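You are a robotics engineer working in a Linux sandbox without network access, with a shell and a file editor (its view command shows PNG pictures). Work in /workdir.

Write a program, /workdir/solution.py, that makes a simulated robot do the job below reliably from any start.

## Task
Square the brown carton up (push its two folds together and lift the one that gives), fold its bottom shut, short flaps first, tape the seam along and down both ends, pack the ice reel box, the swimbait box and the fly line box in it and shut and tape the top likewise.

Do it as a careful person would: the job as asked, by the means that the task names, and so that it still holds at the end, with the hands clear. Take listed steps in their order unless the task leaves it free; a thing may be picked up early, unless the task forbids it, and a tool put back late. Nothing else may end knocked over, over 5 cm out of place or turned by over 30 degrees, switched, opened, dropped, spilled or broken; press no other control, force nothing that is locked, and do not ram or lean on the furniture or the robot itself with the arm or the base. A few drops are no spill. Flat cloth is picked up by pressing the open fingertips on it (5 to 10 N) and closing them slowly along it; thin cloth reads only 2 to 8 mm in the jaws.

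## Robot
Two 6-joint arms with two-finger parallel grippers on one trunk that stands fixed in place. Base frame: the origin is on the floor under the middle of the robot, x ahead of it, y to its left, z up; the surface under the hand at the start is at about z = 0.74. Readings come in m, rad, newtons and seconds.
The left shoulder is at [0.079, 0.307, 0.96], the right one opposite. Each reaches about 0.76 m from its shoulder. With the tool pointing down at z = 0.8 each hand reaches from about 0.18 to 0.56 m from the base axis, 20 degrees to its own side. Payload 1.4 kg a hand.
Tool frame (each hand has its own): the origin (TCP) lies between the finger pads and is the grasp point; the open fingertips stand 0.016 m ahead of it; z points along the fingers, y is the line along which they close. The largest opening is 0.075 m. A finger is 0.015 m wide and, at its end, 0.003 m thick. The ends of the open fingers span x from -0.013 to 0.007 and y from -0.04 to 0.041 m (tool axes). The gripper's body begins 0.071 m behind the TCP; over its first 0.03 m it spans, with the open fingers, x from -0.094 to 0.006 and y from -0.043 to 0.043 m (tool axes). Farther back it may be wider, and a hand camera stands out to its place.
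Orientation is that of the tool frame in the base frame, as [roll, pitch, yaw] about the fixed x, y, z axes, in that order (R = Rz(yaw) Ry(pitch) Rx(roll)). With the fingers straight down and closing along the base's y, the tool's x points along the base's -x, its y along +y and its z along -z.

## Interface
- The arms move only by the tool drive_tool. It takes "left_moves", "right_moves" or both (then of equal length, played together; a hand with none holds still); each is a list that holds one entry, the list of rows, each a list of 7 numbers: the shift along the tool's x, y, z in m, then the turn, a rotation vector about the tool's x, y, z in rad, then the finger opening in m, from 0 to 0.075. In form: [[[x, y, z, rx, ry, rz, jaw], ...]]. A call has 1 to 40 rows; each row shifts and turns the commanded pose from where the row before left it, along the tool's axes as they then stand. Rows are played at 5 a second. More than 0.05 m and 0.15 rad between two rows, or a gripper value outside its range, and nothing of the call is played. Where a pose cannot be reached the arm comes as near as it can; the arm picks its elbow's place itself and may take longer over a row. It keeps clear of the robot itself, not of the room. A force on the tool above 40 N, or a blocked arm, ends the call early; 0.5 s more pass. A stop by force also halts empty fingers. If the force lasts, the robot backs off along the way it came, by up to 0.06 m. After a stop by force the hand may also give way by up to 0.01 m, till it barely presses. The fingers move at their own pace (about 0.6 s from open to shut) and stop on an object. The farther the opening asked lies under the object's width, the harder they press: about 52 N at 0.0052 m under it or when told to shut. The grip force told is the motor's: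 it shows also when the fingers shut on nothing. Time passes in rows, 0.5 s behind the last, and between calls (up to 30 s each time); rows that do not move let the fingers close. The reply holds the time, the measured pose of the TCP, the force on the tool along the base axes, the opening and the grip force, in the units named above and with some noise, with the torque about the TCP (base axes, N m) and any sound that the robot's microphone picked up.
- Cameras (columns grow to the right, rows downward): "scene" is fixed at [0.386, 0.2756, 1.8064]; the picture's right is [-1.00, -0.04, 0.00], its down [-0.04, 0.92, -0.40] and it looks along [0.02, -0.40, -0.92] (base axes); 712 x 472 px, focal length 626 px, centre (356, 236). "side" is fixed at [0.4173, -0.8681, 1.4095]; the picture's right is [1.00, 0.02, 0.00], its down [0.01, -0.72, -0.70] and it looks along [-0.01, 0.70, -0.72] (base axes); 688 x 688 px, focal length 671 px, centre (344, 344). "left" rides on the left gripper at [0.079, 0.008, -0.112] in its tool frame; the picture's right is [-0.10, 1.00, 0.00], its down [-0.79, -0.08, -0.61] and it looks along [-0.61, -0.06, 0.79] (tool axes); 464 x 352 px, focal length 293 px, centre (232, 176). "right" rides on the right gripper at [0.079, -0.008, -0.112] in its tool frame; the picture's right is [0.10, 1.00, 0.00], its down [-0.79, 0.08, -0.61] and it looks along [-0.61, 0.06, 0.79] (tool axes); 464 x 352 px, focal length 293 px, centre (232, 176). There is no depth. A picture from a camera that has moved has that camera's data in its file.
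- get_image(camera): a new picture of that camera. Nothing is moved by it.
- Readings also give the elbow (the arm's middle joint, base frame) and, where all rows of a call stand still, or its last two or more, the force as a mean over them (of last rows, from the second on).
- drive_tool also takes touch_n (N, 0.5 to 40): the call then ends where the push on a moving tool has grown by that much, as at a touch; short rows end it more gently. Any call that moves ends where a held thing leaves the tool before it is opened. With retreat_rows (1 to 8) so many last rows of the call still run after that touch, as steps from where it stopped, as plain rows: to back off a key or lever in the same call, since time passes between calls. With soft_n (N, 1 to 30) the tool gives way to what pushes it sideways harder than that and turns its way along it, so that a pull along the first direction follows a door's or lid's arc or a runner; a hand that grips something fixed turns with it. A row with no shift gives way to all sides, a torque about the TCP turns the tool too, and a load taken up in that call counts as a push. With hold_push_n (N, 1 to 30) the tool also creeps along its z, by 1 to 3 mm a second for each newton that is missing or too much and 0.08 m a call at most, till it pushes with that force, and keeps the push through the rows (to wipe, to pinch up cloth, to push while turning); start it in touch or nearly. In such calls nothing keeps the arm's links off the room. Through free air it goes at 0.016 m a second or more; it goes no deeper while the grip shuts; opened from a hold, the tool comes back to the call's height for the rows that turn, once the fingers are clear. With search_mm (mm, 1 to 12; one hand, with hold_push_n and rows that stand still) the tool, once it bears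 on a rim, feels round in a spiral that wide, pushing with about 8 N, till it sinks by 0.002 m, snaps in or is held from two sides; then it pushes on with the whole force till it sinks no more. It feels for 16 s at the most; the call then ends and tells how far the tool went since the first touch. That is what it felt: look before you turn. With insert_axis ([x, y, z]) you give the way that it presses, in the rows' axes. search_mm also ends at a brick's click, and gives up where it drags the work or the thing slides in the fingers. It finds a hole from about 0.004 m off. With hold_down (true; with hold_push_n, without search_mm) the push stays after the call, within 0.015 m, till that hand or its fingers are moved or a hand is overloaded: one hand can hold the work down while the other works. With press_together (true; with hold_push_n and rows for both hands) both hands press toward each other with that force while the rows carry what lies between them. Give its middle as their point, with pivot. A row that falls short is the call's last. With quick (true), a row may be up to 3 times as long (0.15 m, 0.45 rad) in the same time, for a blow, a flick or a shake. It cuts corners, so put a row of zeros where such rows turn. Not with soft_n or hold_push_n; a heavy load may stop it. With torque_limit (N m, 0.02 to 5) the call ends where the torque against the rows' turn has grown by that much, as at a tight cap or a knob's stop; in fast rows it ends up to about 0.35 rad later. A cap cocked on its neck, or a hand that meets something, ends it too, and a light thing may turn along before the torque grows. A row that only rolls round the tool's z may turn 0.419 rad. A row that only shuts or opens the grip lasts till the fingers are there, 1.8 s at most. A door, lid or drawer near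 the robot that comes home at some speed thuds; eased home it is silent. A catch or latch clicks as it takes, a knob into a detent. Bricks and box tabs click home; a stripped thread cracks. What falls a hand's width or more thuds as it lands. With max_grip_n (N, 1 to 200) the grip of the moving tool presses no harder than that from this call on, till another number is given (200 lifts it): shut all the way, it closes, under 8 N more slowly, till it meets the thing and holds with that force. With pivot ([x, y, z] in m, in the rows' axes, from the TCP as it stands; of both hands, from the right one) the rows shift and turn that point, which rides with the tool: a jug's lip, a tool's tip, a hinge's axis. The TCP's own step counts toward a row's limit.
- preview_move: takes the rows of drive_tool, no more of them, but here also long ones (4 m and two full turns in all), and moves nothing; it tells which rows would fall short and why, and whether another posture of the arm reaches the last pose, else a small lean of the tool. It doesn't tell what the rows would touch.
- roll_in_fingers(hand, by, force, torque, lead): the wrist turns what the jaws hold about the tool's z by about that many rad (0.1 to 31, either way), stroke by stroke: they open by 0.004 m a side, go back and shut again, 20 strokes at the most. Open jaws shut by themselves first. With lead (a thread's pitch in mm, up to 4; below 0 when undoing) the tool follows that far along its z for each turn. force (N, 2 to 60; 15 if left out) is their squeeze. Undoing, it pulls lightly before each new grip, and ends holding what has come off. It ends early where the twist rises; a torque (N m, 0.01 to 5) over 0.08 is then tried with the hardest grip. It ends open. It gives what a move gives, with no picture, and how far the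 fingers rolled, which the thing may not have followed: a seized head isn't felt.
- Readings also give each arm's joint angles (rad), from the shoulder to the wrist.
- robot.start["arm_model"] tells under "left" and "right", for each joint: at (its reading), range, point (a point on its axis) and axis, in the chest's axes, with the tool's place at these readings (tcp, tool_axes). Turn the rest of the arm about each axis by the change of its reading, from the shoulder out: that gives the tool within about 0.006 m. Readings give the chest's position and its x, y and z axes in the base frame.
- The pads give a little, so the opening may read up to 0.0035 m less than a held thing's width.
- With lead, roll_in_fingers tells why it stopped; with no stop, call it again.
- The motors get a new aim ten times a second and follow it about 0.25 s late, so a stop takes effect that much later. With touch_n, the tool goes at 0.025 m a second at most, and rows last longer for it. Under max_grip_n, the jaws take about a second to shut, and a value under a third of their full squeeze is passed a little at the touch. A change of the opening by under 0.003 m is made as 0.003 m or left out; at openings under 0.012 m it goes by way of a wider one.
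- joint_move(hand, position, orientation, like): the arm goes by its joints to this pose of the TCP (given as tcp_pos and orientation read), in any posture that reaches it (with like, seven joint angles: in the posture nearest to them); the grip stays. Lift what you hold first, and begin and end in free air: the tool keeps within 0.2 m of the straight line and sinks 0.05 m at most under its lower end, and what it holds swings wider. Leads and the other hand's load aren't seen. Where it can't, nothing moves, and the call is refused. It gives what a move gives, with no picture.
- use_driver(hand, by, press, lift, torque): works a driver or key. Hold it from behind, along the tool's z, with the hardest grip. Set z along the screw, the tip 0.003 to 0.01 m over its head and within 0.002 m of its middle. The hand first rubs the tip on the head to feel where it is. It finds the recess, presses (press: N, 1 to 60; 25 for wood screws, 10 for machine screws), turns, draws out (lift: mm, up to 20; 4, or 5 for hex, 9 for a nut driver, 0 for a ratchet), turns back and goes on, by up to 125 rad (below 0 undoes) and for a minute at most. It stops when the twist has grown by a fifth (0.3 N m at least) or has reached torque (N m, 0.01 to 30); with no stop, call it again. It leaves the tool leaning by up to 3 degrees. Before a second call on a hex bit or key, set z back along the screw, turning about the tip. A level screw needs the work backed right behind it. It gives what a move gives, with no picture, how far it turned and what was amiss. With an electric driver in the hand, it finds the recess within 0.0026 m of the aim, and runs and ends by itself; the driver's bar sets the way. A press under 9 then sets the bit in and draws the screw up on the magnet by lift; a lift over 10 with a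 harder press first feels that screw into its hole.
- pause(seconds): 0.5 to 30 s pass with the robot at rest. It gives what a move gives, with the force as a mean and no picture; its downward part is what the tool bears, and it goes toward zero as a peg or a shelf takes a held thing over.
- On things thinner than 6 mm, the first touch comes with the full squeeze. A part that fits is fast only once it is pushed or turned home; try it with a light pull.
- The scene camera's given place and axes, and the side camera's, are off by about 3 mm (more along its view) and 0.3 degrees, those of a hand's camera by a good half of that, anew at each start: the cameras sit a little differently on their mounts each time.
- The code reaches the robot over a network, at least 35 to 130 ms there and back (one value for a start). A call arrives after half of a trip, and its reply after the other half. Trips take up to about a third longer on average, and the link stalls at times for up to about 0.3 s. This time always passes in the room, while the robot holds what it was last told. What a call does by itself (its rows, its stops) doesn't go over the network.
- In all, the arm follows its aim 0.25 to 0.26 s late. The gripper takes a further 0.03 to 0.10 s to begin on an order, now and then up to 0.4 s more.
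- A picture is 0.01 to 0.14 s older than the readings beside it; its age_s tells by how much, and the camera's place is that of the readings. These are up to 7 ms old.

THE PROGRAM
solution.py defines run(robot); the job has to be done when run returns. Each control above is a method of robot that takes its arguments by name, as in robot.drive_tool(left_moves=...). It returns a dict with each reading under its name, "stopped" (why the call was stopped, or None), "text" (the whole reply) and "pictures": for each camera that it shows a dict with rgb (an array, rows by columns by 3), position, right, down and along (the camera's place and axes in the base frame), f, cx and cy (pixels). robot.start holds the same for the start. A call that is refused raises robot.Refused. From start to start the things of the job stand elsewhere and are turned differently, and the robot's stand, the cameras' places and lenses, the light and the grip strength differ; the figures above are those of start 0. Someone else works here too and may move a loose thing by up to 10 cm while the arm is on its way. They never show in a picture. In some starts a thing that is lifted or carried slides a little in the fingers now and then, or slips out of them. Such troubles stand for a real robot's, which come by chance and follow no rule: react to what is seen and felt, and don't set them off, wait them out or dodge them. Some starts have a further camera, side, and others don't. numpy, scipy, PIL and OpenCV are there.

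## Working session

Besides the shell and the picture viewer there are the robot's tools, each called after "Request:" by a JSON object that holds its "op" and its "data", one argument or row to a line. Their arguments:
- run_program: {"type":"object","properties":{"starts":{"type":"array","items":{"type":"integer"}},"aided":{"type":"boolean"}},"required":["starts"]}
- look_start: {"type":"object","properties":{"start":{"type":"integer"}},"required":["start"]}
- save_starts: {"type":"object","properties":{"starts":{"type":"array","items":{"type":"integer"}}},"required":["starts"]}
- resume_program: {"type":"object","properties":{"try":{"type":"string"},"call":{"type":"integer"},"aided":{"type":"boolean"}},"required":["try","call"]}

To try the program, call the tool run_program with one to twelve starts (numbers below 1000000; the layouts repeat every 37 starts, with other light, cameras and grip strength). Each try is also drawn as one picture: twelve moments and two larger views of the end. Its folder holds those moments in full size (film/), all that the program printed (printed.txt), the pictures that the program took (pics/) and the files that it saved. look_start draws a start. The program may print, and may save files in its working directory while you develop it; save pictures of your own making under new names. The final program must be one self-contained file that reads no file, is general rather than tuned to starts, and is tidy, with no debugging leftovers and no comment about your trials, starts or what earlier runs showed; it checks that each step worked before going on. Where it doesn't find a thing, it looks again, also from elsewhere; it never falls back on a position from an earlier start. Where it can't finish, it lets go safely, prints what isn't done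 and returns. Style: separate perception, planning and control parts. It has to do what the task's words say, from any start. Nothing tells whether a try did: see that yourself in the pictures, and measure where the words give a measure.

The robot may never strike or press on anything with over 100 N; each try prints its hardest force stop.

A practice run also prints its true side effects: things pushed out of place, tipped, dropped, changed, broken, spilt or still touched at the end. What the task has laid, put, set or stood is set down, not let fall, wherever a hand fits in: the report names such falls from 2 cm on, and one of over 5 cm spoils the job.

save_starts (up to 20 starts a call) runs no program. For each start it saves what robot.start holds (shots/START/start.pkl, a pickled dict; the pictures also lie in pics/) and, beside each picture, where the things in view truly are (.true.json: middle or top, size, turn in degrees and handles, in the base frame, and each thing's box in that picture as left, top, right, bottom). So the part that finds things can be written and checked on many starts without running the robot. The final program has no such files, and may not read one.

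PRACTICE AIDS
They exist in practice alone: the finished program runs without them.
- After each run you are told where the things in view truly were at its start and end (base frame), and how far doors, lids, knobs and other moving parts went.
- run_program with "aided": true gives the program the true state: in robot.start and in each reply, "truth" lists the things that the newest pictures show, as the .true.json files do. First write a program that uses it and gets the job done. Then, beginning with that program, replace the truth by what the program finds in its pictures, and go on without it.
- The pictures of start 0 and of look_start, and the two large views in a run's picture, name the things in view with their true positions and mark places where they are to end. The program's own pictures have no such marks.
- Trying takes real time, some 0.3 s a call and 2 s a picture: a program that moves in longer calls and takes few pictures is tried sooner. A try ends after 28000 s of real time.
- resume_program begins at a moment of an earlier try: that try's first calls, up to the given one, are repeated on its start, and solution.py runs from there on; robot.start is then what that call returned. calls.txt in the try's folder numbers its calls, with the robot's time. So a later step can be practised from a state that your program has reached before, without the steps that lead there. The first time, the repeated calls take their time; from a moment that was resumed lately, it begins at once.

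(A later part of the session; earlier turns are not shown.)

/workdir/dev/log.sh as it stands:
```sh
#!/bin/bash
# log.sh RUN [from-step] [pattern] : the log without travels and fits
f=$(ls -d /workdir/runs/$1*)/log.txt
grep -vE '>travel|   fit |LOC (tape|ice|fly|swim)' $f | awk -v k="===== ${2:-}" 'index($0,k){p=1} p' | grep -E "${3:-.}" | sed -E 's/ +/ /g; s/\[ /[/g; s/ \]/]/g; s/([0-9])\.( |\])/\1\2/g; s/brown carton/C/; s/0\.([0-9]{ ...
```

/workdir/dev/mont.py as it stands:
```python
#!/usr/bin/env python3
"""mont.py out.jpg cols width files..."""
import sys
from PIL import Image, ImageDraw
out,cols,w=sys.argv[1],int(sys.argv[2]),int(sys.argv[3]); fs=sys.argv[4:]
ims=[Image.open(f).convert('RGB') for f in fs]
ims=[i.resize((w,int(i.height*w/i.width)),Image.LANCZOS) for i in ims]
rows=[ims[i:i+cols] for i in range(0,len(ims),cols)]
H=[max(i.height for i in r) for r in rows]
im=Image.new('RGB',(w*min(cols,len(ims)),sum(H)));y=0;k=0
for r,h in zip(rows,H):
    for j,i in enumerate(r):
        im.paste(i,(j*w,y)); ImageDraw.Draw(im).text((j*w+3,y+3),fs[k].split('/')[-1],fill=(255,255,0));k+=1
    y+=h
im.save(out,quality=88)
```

Request:
{"op": "resume_program", "data": {
  "try": "055_start7",
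  "call": 367,
  "aided": true
}}

```text
start 7: the program ran to its end; ended at 716 s after 29 calls; force stops 0; side effects: none; picture: runs/056_start7/film.png
truly, at the start (base frame, m): ice reel box middle [0.281, 0.12, 0.76], turned 81.0 degrees; brown carton inside top [0.281, -0.25, 0.818], turned -47.0 degrees; swimbait box middle [0.391, 0.06, 0.755], turned -91.0 degrees; fly line box middle [0.483, 0.015, 0.757], turned 31.0 degrees; brown carton back wall middle [0.416, -0.329, 0.751], turned to 178.0 degrees (shut 90.0, open 0.0); brown carton back bottom flap middle [0.351, -0.39, 0.751], turned to 0.0 degrees (shut 90.0, open 0.0); brown carton right wall middle [0.44, -0.355, 0.744], turned to 2.0 degrees (shut 90.0, open 0.0); brown carton right bottom flap middle [0.378, -0.413, 0.744], turned to -0.0 degrees (shut 90.0, open 0.0); brown carton back top flap middle [0.481, -0.268, 0.751], turned to 0.0 degrees (shut 90.0, open 0.0); brown carton front bottom flap middle [0.249, -0.28, 0.742], turned to 0.0 degrees (shut 90.0, open 0.0); brown carton left wall middle [0.29, -0.194, 0.748], turned to 2.0 degrees (shut 90.0, open 0.0); brown carton right top flap middle [0.502, -0.296, 0.744], turned to -0.0 degrees (shut 90.0, open 0.0); brown carton left bottom flap middle [0.228, -0.252, 0.748], turned to 0.0 degrees (shut 90.0, open 0.0); brown carton front top flap middle [0.378, -0.159, 0.742], turned to 0.0 degrees (shut 90.0, open 0.0); brown carton left top flap middle [0.352, -0.136, 0.748], turned to 0.0 degrees (shut 90.0, open 0.0); red tape gun middle [0.364, -0.596, 0.769], turned 10.0 degrees
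truly, at the end (base frame, m): brown carton middle [0.33, -0.066, 0.742], turned 134.0 degrees; swimbait box middle [0.447, 0.243, 0.755], turned -92.0 degrees; fly line box middle [0.546, 0.218, 0.757], turned 91.0 degrees; brown carton left top flap middle [0.345, -0.203, 0.819], turned to -0.0 degrees (shut 90.0, open 0.0); brown carton right bottom flap middle [0.31, 0.022, 0.82], turned to 90.0 degrees (shut 90.0, open 0.0); brown carton back bottom flap middle [0.361, -0.026, 0.857], turned to 90.3 degrees (shut 90.0, open 0.0); brown carton front bottom flap middle [0.366, -0.031, 0.78], turned to 90.3 degrees (shut 90.0, open 0.0); brown carton left wall middle [0.406, -0.144, 0.819], turned to 87.5 degrees (shut 90.0, open 0.0); brown carton right wall middle [0.249, 0.016, 0.819], turned to 87.5 degrees (shut 90.0, open 0.0); brown carton back wall middle [0.325, -0.061, 0.895], turned to 92.5 degrees (shut 90.0, open 0.0); brown carton back top flap middle [0.262, -0.123, 0.895], turned to 0.5 degrees (shut 90.0, open 0.0); brown carton front top flap middle [0.266, -0.128, 0.742], turned to 1.1 degrees (shut 90.0, open 0.0); brown carton right top flap middle [0.189, -0.043, 0.818], turned to 0.9 degrees (shut 90.0, open 0.0); red tape gun middle [0.476, -0.577, 0.769], turned 37.0 degrees; carton leaflet middle [0.7, -0.201, 0.873], turned -80.0 degrees
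truly, parts that move: brown carton back wall turns from 90 (shut) to 0 (open) degrees: 178 at the start, 92.5 to 178 on the way, 92.5 at the end; brown carton back bottom flap turns from 90 (shut) to 0 (open) degrees: 0 at the start, 0 to 90.3 on the way, 90.3 at the end; brown carton right wall turns from 90 (shut) to 0 (open) degrees: 2 at the start, 2 to 87.5 on the way, 87.5 at the end; brown carton right bottom flap turns from 90 (shut) to 0 (open) degrees: -0 at the start, -0 to 90.3 on the way, 90 at the end; brown carton back top flap turns from 90 (shut) to 0 (open) degrees: 0 at the start, 0 to 0.9 on the way, 0.5 at the end; brown carton front bottom flap turns from 90 (shut) to 0 (open) degrees: 0 at the start, 0 to 90.3 on the way, 90.3 at the end; brown carton left wall turns from 90 (shut) to 0 (open) degrees: 2 at the start, 2 to 87.5 on the way, 87.5 at the end; brown carton right top flap turns from 90 (shut) to 0 (open) degrees: -0 at the start, -0 to 12.9 on the way, 0.9 at the end
state 055_start7/state_8.pkl 0.014
FAILED 8 turning the carton over ~~~~~~~~~~^^^^^^^
  File "solution.py", line 2780, in sq
    _sq(s,*a); raise Stuck('stop')
               ^^^^^^^^^^^^^^^^^^^
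<run_path>.Stuck: stop
```

```bash
cd /workdir && W=330 dev/log.sh 056 "8 " | grep -v " find " | head -12 | sed -E 's/w8[0-9].* @/@/'; python3 dev/mont.py v/a.png 4 380 runs/056_start7/snap*
```

```text
[368 680s] ===== 8 turning the carton over real=1
[374 689s] LOC C (.409,-.171,.867,-35) [sc, si, le, ri] err[2.3 2.1 1] -0.6d lean2.3 up[0 0 0 0] @.454,-.112,.866 y145 t90
[375 692s] squeeze_carry:2411 | l[.297 -.098 .871] e[-7 14 -7] 3.7d F[-10 10 -1] g75 f8:bw-2 f5:bbf+2 f0:rw-3 f2:rbf-2 | r[.496 -.255 .877] e[9 -6 3] 2.9d F[11 -9 0] g75 f1:lw+1 @.451,-.110,.870 y144 t90
[377 694s] squeeze_carry:2411 | l[.302 -.101 0.89] e[-8 19 -12] 7.5d F[-9 6 -1] g75 f8:bw+1 f0:rw-5 f0:rbf-2 | r[.494 -.253 .886] e[16 -9 -9] 9.6d F[11 -8 -1] g75 f1:bbf+1 f1:fbf-3 f1:lw+1 f1:lbf+1 @.455,-.109,.870 y145 t90
[379 696s] squeeze_carry:2411 | l[.317 -.055 .947] e[-11 27 -16] 8.5d F[-6 7 2] g75 f0:rw-3 f0:rbf+0 | r[.473 -.243 0.91] e[16 -14 -15] 10.2d F[6 -7 -3] g75 f1:bbf+2 f1:fbf-1 f1:lw-1 @.451,-.099,.876 y132 t68
[381 698s] squeeze_carry:2411 | l[.356 -.035 0.97] e[-2 3 -5] 1.0d F[1 -1 -1] g75 | r[.434 -.214 .928] e[0 -2 -2] 0.9d F[1 -1 -1] g75 @.351,-.112,.742 y138 t0
[383 700s] squeeze_carry:2411 | l[.384 .007 .932] e[0 2 -2] 0.5d F[-1 0 -1] g75 | r[.413 -0.19 .913] e[-1 1 5] 1.1d F[0 -2 3] g75 f0:bw-5 f0:btf-2 @.344,-.102,.742 y137 t0
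[385 702s] squeeze_carry:2411 | l[.404 .039 .855] e[-1 2 -2] 0.8d F[-3 1 1] g75 | r[.393 -.156 .892] e[-7 11 27] 7.9d F[4 -8 19] g75 f0:bw-3 f0:btf-2 @.320,-.061,.742 y137 t0
[387 704s] squeeze_carry:2411 | l[0.4 .051 .829] e[-2 1 -1] 0.5d F[2 0 -1] g75 | r[.388 -.152 .886] e[-11 27 49] 16.2d F[5 -4 27] g75 f1:bw-5 f2:btf-5 @.318,-.054,.742 y137 t0
[389 705s] squeeze_carry:2411 | l[.401 .075 .828] e[-1 0 -2] 0.5d F[0 -1 0] g75 | r[.387 -0.17 .887] e[-12 35 49] 17.9d F[2 7 21] g75 f1:bw-5 f0:btf-3 @.322,-.057,.747 y134 t4
[396 716s] LOC C (.331,-.060,.818,-46) [ri, sc, si] err[5 1.8 -0.2] +0.0d lean4.2 up[0 0 0 1] @.330,-.066,.742 y134 t0
Traceback (most recent call last):
```

View /workdir/v/a.png

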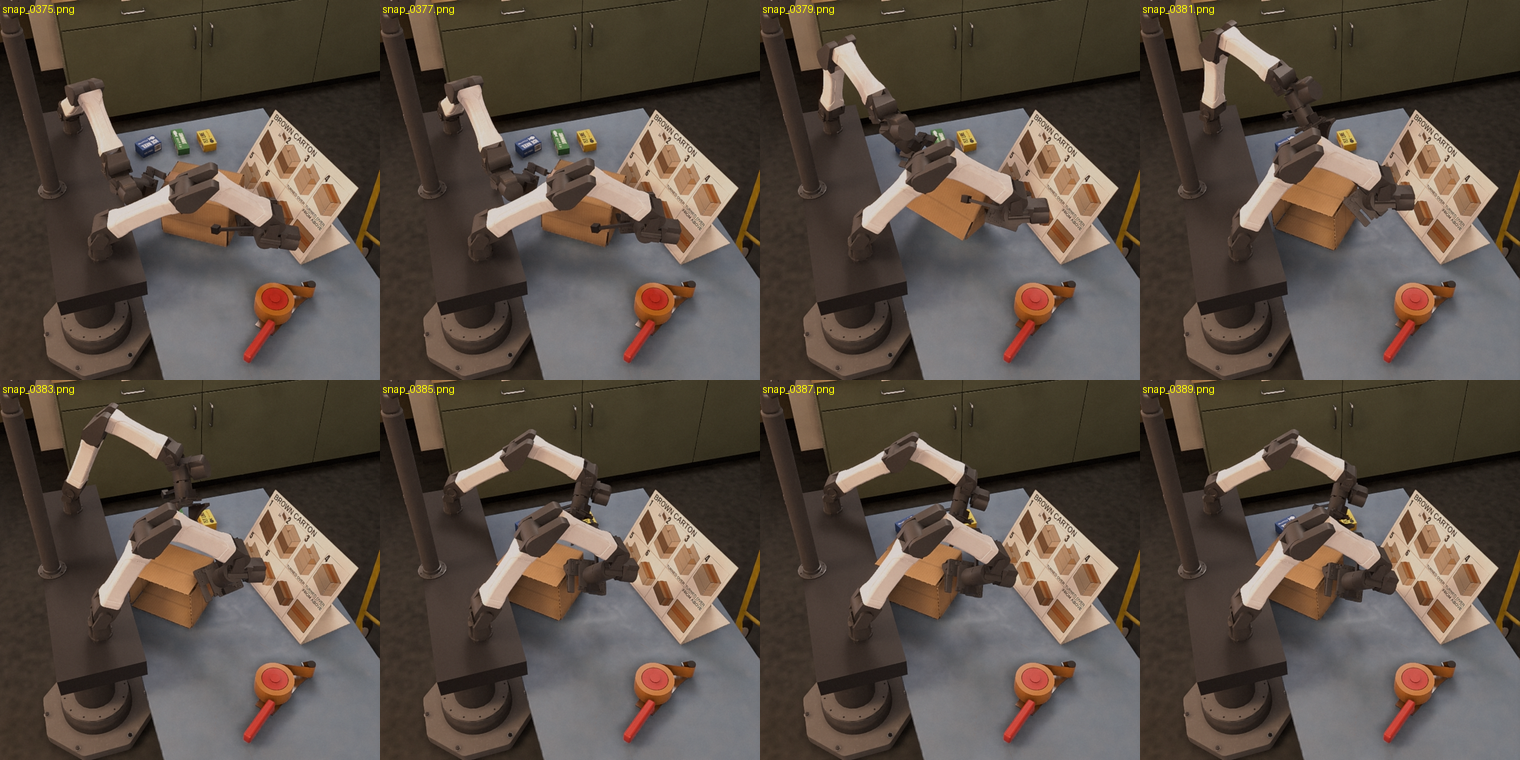

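```bash
cd /workdir && wc -l src/*
```

```text
   122 src/10_geometry.py
    88 src/20_arm.py
   194 src/22_shapes.py
   115 src/25_clearance.py
   195 src/30_vision.py
   263 src/32_finding.py
   129 src/40_scene.py
    80 src/42_plan_looks.py
   110 src/43_plan_flat.py
   147 src/44_plan_flaps.py
    91 src/45_plan_carry.py
   118 src/46_plan_items.py
    57 src/47_plan_gun.py
   121 src/48_plan_tape.py
    88 src/49_plan_places.py
   165 src/60_rig.py
   143 src/62_lookout.py
   377 src/70_job.py
  2603 total
```

```bash
cd /workdir && cat src/70_job.py
```

```text
# ----------------------------------------------------------------------------------------------
# Control: the job, step by step
# ----------------------------------------------------------------------------------------------

class Job:
    def __init__(self, robot):
        self.scene = Scene()
        self.rig = Rig(robot, self.scene)
        self.lookout = Lookout(self.rig)
        self.squaring_place = self.squaring_worth = self.gun_home = None
        self.taped, self.packed = False, {}

    def steps(self):
        return [("finding the things", self.survey),
                ("making room", self.make_room),
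                ("laying the carton straight", self.lay_straight),
                ("squaring the carton up", self.square_up),
                ("standing the carton bottom up", self.stand_up),
                ("folding the bottom's short flaps", self.shut_shorts),
                ("folding the bottom's long flaps", self.shut_longs),
                ("taping the bottom", self.seal),
                ("turning the carton over", self.turn_over),
                *[("packing the " + name, functools.partial(self.pack, name)) for name in PACKING],
                ("folding the top's short flaps", self.shut_shorts),
                ("folding the top's long flaps", self.shut_longs),
                ("taping the top", self.seal),
                ("putting the tape gun back", self.return_gun)]

    def achieve(self, done, act, attempts=4):
        """Act until a check is passed; after a mishap, back out and take stock before going on."""
        for _ in range(attempts):
            try:
                if done():
                    return
                act()
            except Mishap as mishap:
                print("trying again:", mishap)
                self.recover()
        if not done():
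            raise Stuck("too many attempts have failed")

    def recover(self):
        for hand in HANDS:
            self.rig.withdraw(hand)
        self.rig.rest(*HANDS)
        views = self.lookout.views()
        for name in [CARTON, GUN, *ITEMS]:
            if name in self.rig.fallen:
                self.lookout.find_anew(name, views)
                self.rig.fallen.remove(name)
            elif name in self.scene.things:
                self.lookout.locate(name, views)

    def approach(self, name, goals, opening=None):
        """Bring hands to poses near a thing and look again. Gives the small shift that the new look asks for."""
        before = self.scene.things[name].frame
        for hand, goal in goals.items():
            self.rig.travel(hand, goal, opening[hand] if isinstance(opening, dict) else opening)
        now = self.lookout.locate(name, self.lookout.views(*goals)).frame
        distance, angle = gap(before, now)
        if distance > 0.015 or angle > 6 * DEG:
            raise Mishap(f"the {name} is not where it was")
        return now @ inverse(before)

    def survey(self):
        self.lookout.survey()
        self.gun_home = self.scene.things[GUN].frame

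    # Boxes

    def take(self, name, hand, grip):
        rig, box = self.rig, self.scene.things[name]
        tool = self.approach(name, {hand: shifted(box.frame @ grip, HOVER * Z)}, OPEN) @ box.frame @ grip
        rig.follow({hand: [shifted(tool, 0.03 * Z), tool]}, 0.08)
        rig.set_fingers(hand, 0, force=12, rows=6)
        if abs(rig.gap(hand) - width_in(box, grip) + 0.002) > 0.006:
            rig.set_fingers(hand, OPEN)
            raise Mishap(f"the grip has missed the {name}")
        rig.held[hand] = name, grip
        rig.follow({hand: [shifted(tool, 0.025 * Z)]}, 0.08)

    def transfer(self, name, goals):
        try:
            hand, grip, goal = plan_transfer(self.scene, name, goals)
        except Mishap:
            return self.pull(name)
        self.take(name, hand, grip)
        self.rig.travel(hand, shifted(goal @ grip, 0.025 * Z))
        self.rig.follow({hand: [shifted(goal @ grip, -0.001 * Z)]}, 0.05)
        self.rig.release(hand)
        self.rig.set_fingers(hand, OPEN)
        self.scene.put(at(self.scene.things[name], goal))
        self.rig.follow({hand: [shifted(goal @ grip, HOVER * Z)]})
        self.lookout.locate(name, self.lookout.views(hand))

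    def pull(self, name):
        stroke = plan_pull(self.scene, name)
        stroke = stroke.moved(self.approach(name, {stroke.hand: stroke.tools[0]}, 0))
        self.rig.play(stroke, speed=0.06)
        box = self.scene.things[name]
        self.scene.put(at(box, shifted(box.frame, stroke.tools[-1, :3, 3] - stroke.tools[0, :3, 3])))
        self.lookout.inspect(name, [stroke.hand])

    def make_room(self):
        scene = self.scene
        self.squaring_place, self.squaring_worth = plan_squaring_place(scene.without(*ITEMS))
        sweep = between(scene.carton.place() @ FLAT_MIDDLE, self.squaring_place @ FLAT_MIDDLE, np.linspace(0, 1, 6))
        packing = packing_places(scene.without(*ITEMS))[0]
        needed = [WORK_AREA, Block(packing, (0.26, 0.19, 0.3))] + [Block(frame, np.add(FLAT_SIZE, 0.04)) for frame in sweep]

        def is_clear(name):
            box = scene.things[name]
            return min(block.distance(apply(box.frame, box.solids[0].rim(0, 0.02))).min() for block in needed) > -0.012

        for name in sorted(ITEMS, key=lambda name: -scene.things[name].frame[1, 3]):
            self.achieve(lambda: is_clear(name), lambda: self.transfer(name, parking_spots(scene, name, needed)))

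    # The flat carton

    def lay_straight(self):
        def lies_straight():
            place, enough = self.scene.carton.place(), min(0.15, 0.7 * self.squaring_worth)
            distance, angle = gap(place, self.squaring_place)
            return (distance < 0.012 and angle < 3 * DEG or squaring_worths(self.scene, place[None])[0] > enough
                    and stand_up_worth(self.scene, place) > enough)

        self.achieve(lies_straight, self.slide, attempts=7)

    def slide(self):
        carton = self.scene.carton
        strokes, place = plan_slide(self.scene, self.squaring_place)
        shift = self.approach(CARTON, {stroke.hand: stroke.tools[0] for stroke in strokes}, 0)
        self.rig.play(*[stroke.moved(shift) for stroke in strokes], speed=0.06)
        self.scene.put(at(carton, lying(shift @ place, FLAT)))
        self.lookout.locate(CARTON, self.lookout.views(*HANDS))

    def square_up(self):
        self.achieve(lambda: abs(self.scene.carton.lean) < 12 * DEG, self.square)

    def square(self):
        rig, carton = self.rig, self.scene.carton
        squaring = Squaring(carton.place(), carton.lean + SHUT)
        self.approach(CARTON, squaring.beside(0.035), {"left": 0, "right": OPEN})
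        squaring.place = self.scene.carton.place()
        rig.follow({hand: [squaring.beside(0.015)[hand], tool] for hand, tool in squaring.beside(-0.006).items()}, 0.05)
        squaring.levels = {hand: np.clip(apply(rig.at(hand), point)[2] - TABLE, -0.006, 0.004)
                           for hand, point in (("left", TIP), ("right", PAD_EDGE))}
        rig.play(*squaring.lift(), speed=0.05)
        rig.follow({"right": [squaring.steady()]}, 0.04)
        rig.follow({"left": [squaring.prop(0.014, 0.01), squaring.prop(0.09, 0.12)]})
        rig.follow({"right": squaring.overbend()}, 0.04)
        rig.pause(8)
        rig.follow({"right": squaring.release()}, 0.06)
        self.scene.put(Carton(-5 * DEG, frame=lying(squaring.place, 85 * DEG)))
        self.lookout.inspect(CARTON, HANDS)

    # Moving the carton

    def stand_up(self):
        self.achieve(lambda: self.scene.carton.stands(), lambda: self.pinch_carry(*plan_stand_up(self.scene)[1:]))

    def clasp(self, clasp, shift):
        self.rig.follow({clasp.hand: shift @ clasp.tools}, 0.06)
        self.rig.set_fingers(clasp.hand, clasp.shut, clasp.force, rows=5)
        if self.rig.gap(clasp.hand) < BOARD / 3:
            raise Mishap("the grip has missed the flap")

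    def unclasp(self, clasp):
        self.rig.set_fingers(clasp.hand, min(max(clasp.opening, self.rig.gap(clasp.hand) + 0.02), OPEN), rows=3)

    def pinch_carry(self, hand, grip, hover, way):
        rig, carton = self.rig, self.scene.carton
        rig.make_way(hand, way @ grip)
        clasp = Clasp(hand, [carton.frame @ hover, carton.frame @ grip])
        self.clasp(clasp, self.approach(CARTON, {hand: clasp.tools[0]}, clasp.opening))
        rig.follow({hand: way[:-1] @ grip}, 0.08, 0.45)
        rig.follow({hand: way[-1:] @ grip}, 0.04)
        self.unclasp(clasp)
        self.scene.put(at(carton, way[-1]))
        rig.follow({hand: [way[-1] @ hover]})
        self.lookout.inspect(CARTON)

    def squeeze_carry(self, strokes, goal):
        shift = self.approach(CARTON, {stroke.hand: stroke.tools[0] for stroke in strokes}, OPEN)
        self.rig.play(*[stroke.moved(shift) for stroke in strokes], speed=0.06, spin=0.4)
        self.scene.put(at(self.scene.carton, shift @ goal))
        self.lookout.inspect(CARTON)

    def bring_to(self, places, distance=0.018, angle=6 * DEG):
        """Slide the standing carton to one of the first of these poses: by a free flap, or else by two walls."""
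        scene, goals = self.scene, self.scene.carton.resting(places[:12])

        def is_there():
            scene.put(scene.carton.rightward())
            distances, angles = gap(scene.carton.frame, goals)
            return np.any((distances < distance) & (angles < angle))

        def slide():
            try:
                plan = plan_pinch(scene, goals, 0.002)[1:]
            except Mishap:
                return self.squeeze_carry(*plan_shove(scene, goals))
            self.pinch_carry(*plan)

        with contextlib.suppress(Stuck):
            self.achieve(is_there, slide, attempts=3)

    def turn_over(self):
        self.scene.put(self.scene.carton.other_end())
        self.taped = False
        self.achieve(lambda: self.scene.carton.stands(), self.roll, attempts=6)

    def roll(self):
        scene = self.scene
        scene.put(scene.carton.rightward())
        try:
            plan = plan_roll(scene)
        except Mishap:
            self.bring_to(free_places(scene, scene.carton, around(TURNING_PLACE, 0.04, 10 * DEG), untwisted(scene.carton)))
            plan = plan_roll(scene)
        self.squeeze_carry(*plan)

    # Flaps

    def shut_shorts(self):
        for index in SHORTS:
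            self.achieve(lambda: self.scene.carton.upper[index] > FOLDED, lambda: self.fold(index))
            self.achieve(lambda: self.scene.carton.upper[index] > 82 * DEG, lambda: self.crease(index))

    def shut_longs(self):
        for index in LONGS:
            self.achieve(lambda: self.scene.carton.upper[index] > 35 * DEG, lambda: self.fold(index))

    def fold(self, index):
        self.bring_to(taping_places(self.scene))
        rig, fold = self.rig, plan_fold(self.scene, index)
        shift = self.approach(CARTON, fold.comes, 0)
        rig.play(*[stroke.moved(shift) for stroke in fold.strokes], speed=0.04, spin=0.4)
        rig.pause(4)
        back = int(SPRINGS_TO * len(fold.strokes[0].tools))
        rig.follow({stroke.hand: shift @ [*stroke.tools[:back - 1:-1], fold.leaves[stroke.hand]] for stroke in fold.strokes}, 0.06)
        self.lookout.inspect_flaps(fold.strokes[0].hand, [index], SPRINGS_TO * BENDS[index])

    def crease(self, index):
        """Folded card springs back, so a short flap is pinched far down against its wall for a while."""
        self.bring_to(taping_places(self.scene))
        clasp = plan_straddle(self.scene, index)
        shift = self.approach(CARTON, {clasp.hand: clasp.tools[0]}, clasp.opening)
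        self.clasp(clasp, shift)
        self.rig.pause(9)
        self.unclasp(clasp)
        self.rig.follow({clasp.hand: shift @ clasp.tools[::-1]}, 0.08)
        self.lookout.inspect_flaps(clasp.hand, [index], SHUT)

    # The tape gun

    def take_gun(self, grip):
        rig, gun = self.rig, self.scene.things[GUN]
        tool = self.approach(GUN, {"right": shifted(gun.frame @ grip, GUN_HOVER * Z)}, GUN_OPENING) @ gun.frame @ grip
        rig.follow({"right": [shifted(tool, 0.03 * Z), tool]}, 0.08, still=1)
        rig.set_fingers("right", 0, rows=5)
        if abs(rig.gap("right") - 0.022) > 0.004:
            rig.set_fingers("right", GUN_OPENING)
            raise Mishap("the grip has missed the " + GUN)
        rig.held["right"] = GUN, grip
        rig.follow({"right": [tool, shifted(tool, 0.03 * Z)]}, 0.06)

    def lay_gun(self, goal):
        rig, tool = self.rig, goal @ self.rig.held["right"][1]
        rig.travel("right", shifted(tool, 0.03 * Z))
        rig.follow({"right": [tool]}, 0.04)
        rig.release("right")
        rig.follow({"right": [tool]}, 0.04)
        rig.set_fingers("right", GUN_OPENING)
        self.scene.put(at(self.scene.things[GUN], goal))
        rig.follow({"right": [shifted(tool, GUN_HOVER * Z)]})
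        self.lookout.locate(GUN, self.lookout.views("right"))

    def shift_gun(self, goals):
        grip, goal = plan_gun_shift(self.scene, goals)
        self.take_gun(grip)
        self.lay_gun(goal)

    def fetch_gun(self, grip):
        """The grip for taping is mostly out of reach, so the gun is first laid down turned."""
        scene = self.scene
        self.achieve(lambda: gun_worth(scene, scene.things[GUN].frame, grip)[0] > 2 * LEAST,
                     lambda: self.shift_gun(gun_stands(scene, self.gun_home, grip)))
        self.take_gun(grip)

    def return_gun(self):
        def is_home():
            distance, angle = gap(self.scene.things[GUN].frame, self.gun_home)
            return distance < 0.03 and angle < 18 * DEG

        self.achieve(is_home, lambda: self.shift_gun(gun_spots(self.scene, around(self.gun_home, 0.016, 12 * DEG), 0.003)[::5]))
        self.rig.rest(*HANDS)

    # Taping

    def seal(self):
        self.achieve(lambda: self.taped, self.tape)

    def tape(self):
        self.bring_to(taping_places(self.scene))
        rig, taping = self.rig, Taping(self.scene)
        self.fetch_gun(taping.grip)
        rig.travel("right", shifted(taping.stroke("start").tools[0], 0.04 * Z))
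        taping = Taping(self.scene, [self.lookout.inspect_load("right", "left")])
        rig.follow({"right": taping.stroke("start").tools[:1]}, 0.06)
        self.begin_strip(taping)
        self.end_strip(taping)
        self.taped = True
        self.lay_gun(gun_stands(self.scene, self.gun_home, taping.grip)[0])
        self.taped = self.lookout.inspect_tape()

    def begin_strip(self, taping):
        """The left hand shuts the long flaps and holds them till the tape is up one end and over the corner."""
        rig = self.rig
        self.approach(CARTON, {"left": taping.pressed(0, [OVER_FLAPS], [0]).tools[0]}, OPEN)
        for opening, height, push in ((OPEN, 0.04, 0), (0.06, 0.028, 5), (0.04, 0.013, 10), (HOLD_OPENING, 0, HOLD_PUSHES[0])):
            rig.openings["left"] = opening
            rig.play(taping.pressed(0, [height], [push]), speed=0.04, still=1)
        if taping.left_over_top(0, rig.at("left")) > 0.01:
            raise Mishap("the long flaps do not shut")
        self.scene.put(self.scene.carton.folded(range(4), SHUT))
        leaving = taping.pressed(0, [0, OVER_FLAPS], [0, 0])
        rig.heard.clear()
        rig.play(taping.stroke("start"), speed=0.035, still=2)
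        if "rip" not in "".join(rig.heard):
            raise Mishap("the tape has not taken hold")
        self.lookout.glance(CARTON, self.lookout.views("left"))
        rig.play(taping.stroke("corner"), speed=0.035)
        rig.play(leaving, speed=0.08)
        self.lookout.glance(CARTON, self.lookout.views("left"))
        rig.rest("left")

    def end_strip(self, taping):
        rig = self.rig
        rig.play(taping.stroke("seam"), speed=0.04)
        rig.travel("left", taping.pressed(1, [OVER_TOP], [0]).tools[0], HOLD_OPENING)
        self.lookout.glance(CARTON, self.lookout.views("left"))
        rig.play(taping.pressed(1, [0, 0], [0, HOLD_PUSHES[1]]), speed=0.05)
        rig.play(*taping.backed("end"), speed=0.03)
        rig.play(*taping.backed("cut"), speed=0.03, spin=0.25)
        rig.play(taping.pressed(1, [0, OVER_TOP], [0, 0]), speed=0.08)
        rig.rest("left")

    # Packing

    def pack(self, name):
        self.achieve(lambda: name in self.packed, lambda: self.put_in(name), attempts=6)

    def put_in(self, name):
        rig, scene = self.rig, self.scene
        self.bring_to(packing_places(scene), 0.025, 10 * DEG)
        try:
            _, hand, grip, way = plan_packing(scene, name)
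        except Mishap:
            return self.transfer(name, parking_spots(scene, name, []))
        self.take(name, hand, grip)
        shift = self.approach(CARTON, {hand: way[0] @ grip})
        rig.follow({hand: shift @ way @ grip}, 0.06)
        rig.release(hand)
        rig.set_fingers(hand, rig.gap(hand) + 0.008)
        rig.follow({hand: shift @ way[::-1] @ grip}, 0.08)
        box = scene.things[name]
        scene.put(at(box, shift @ way[-1]))
        self.lookout.inspect_flaps(hand)
        box = self.lookout.locate(name, self.lookout.views(hand))
        self.packed[name] = inverse(scene.carton.frame) @ scene.things.pop(name).frame


def run(robot):
    job = Job(robot)
    for name, step in job.steps():
        step()
```

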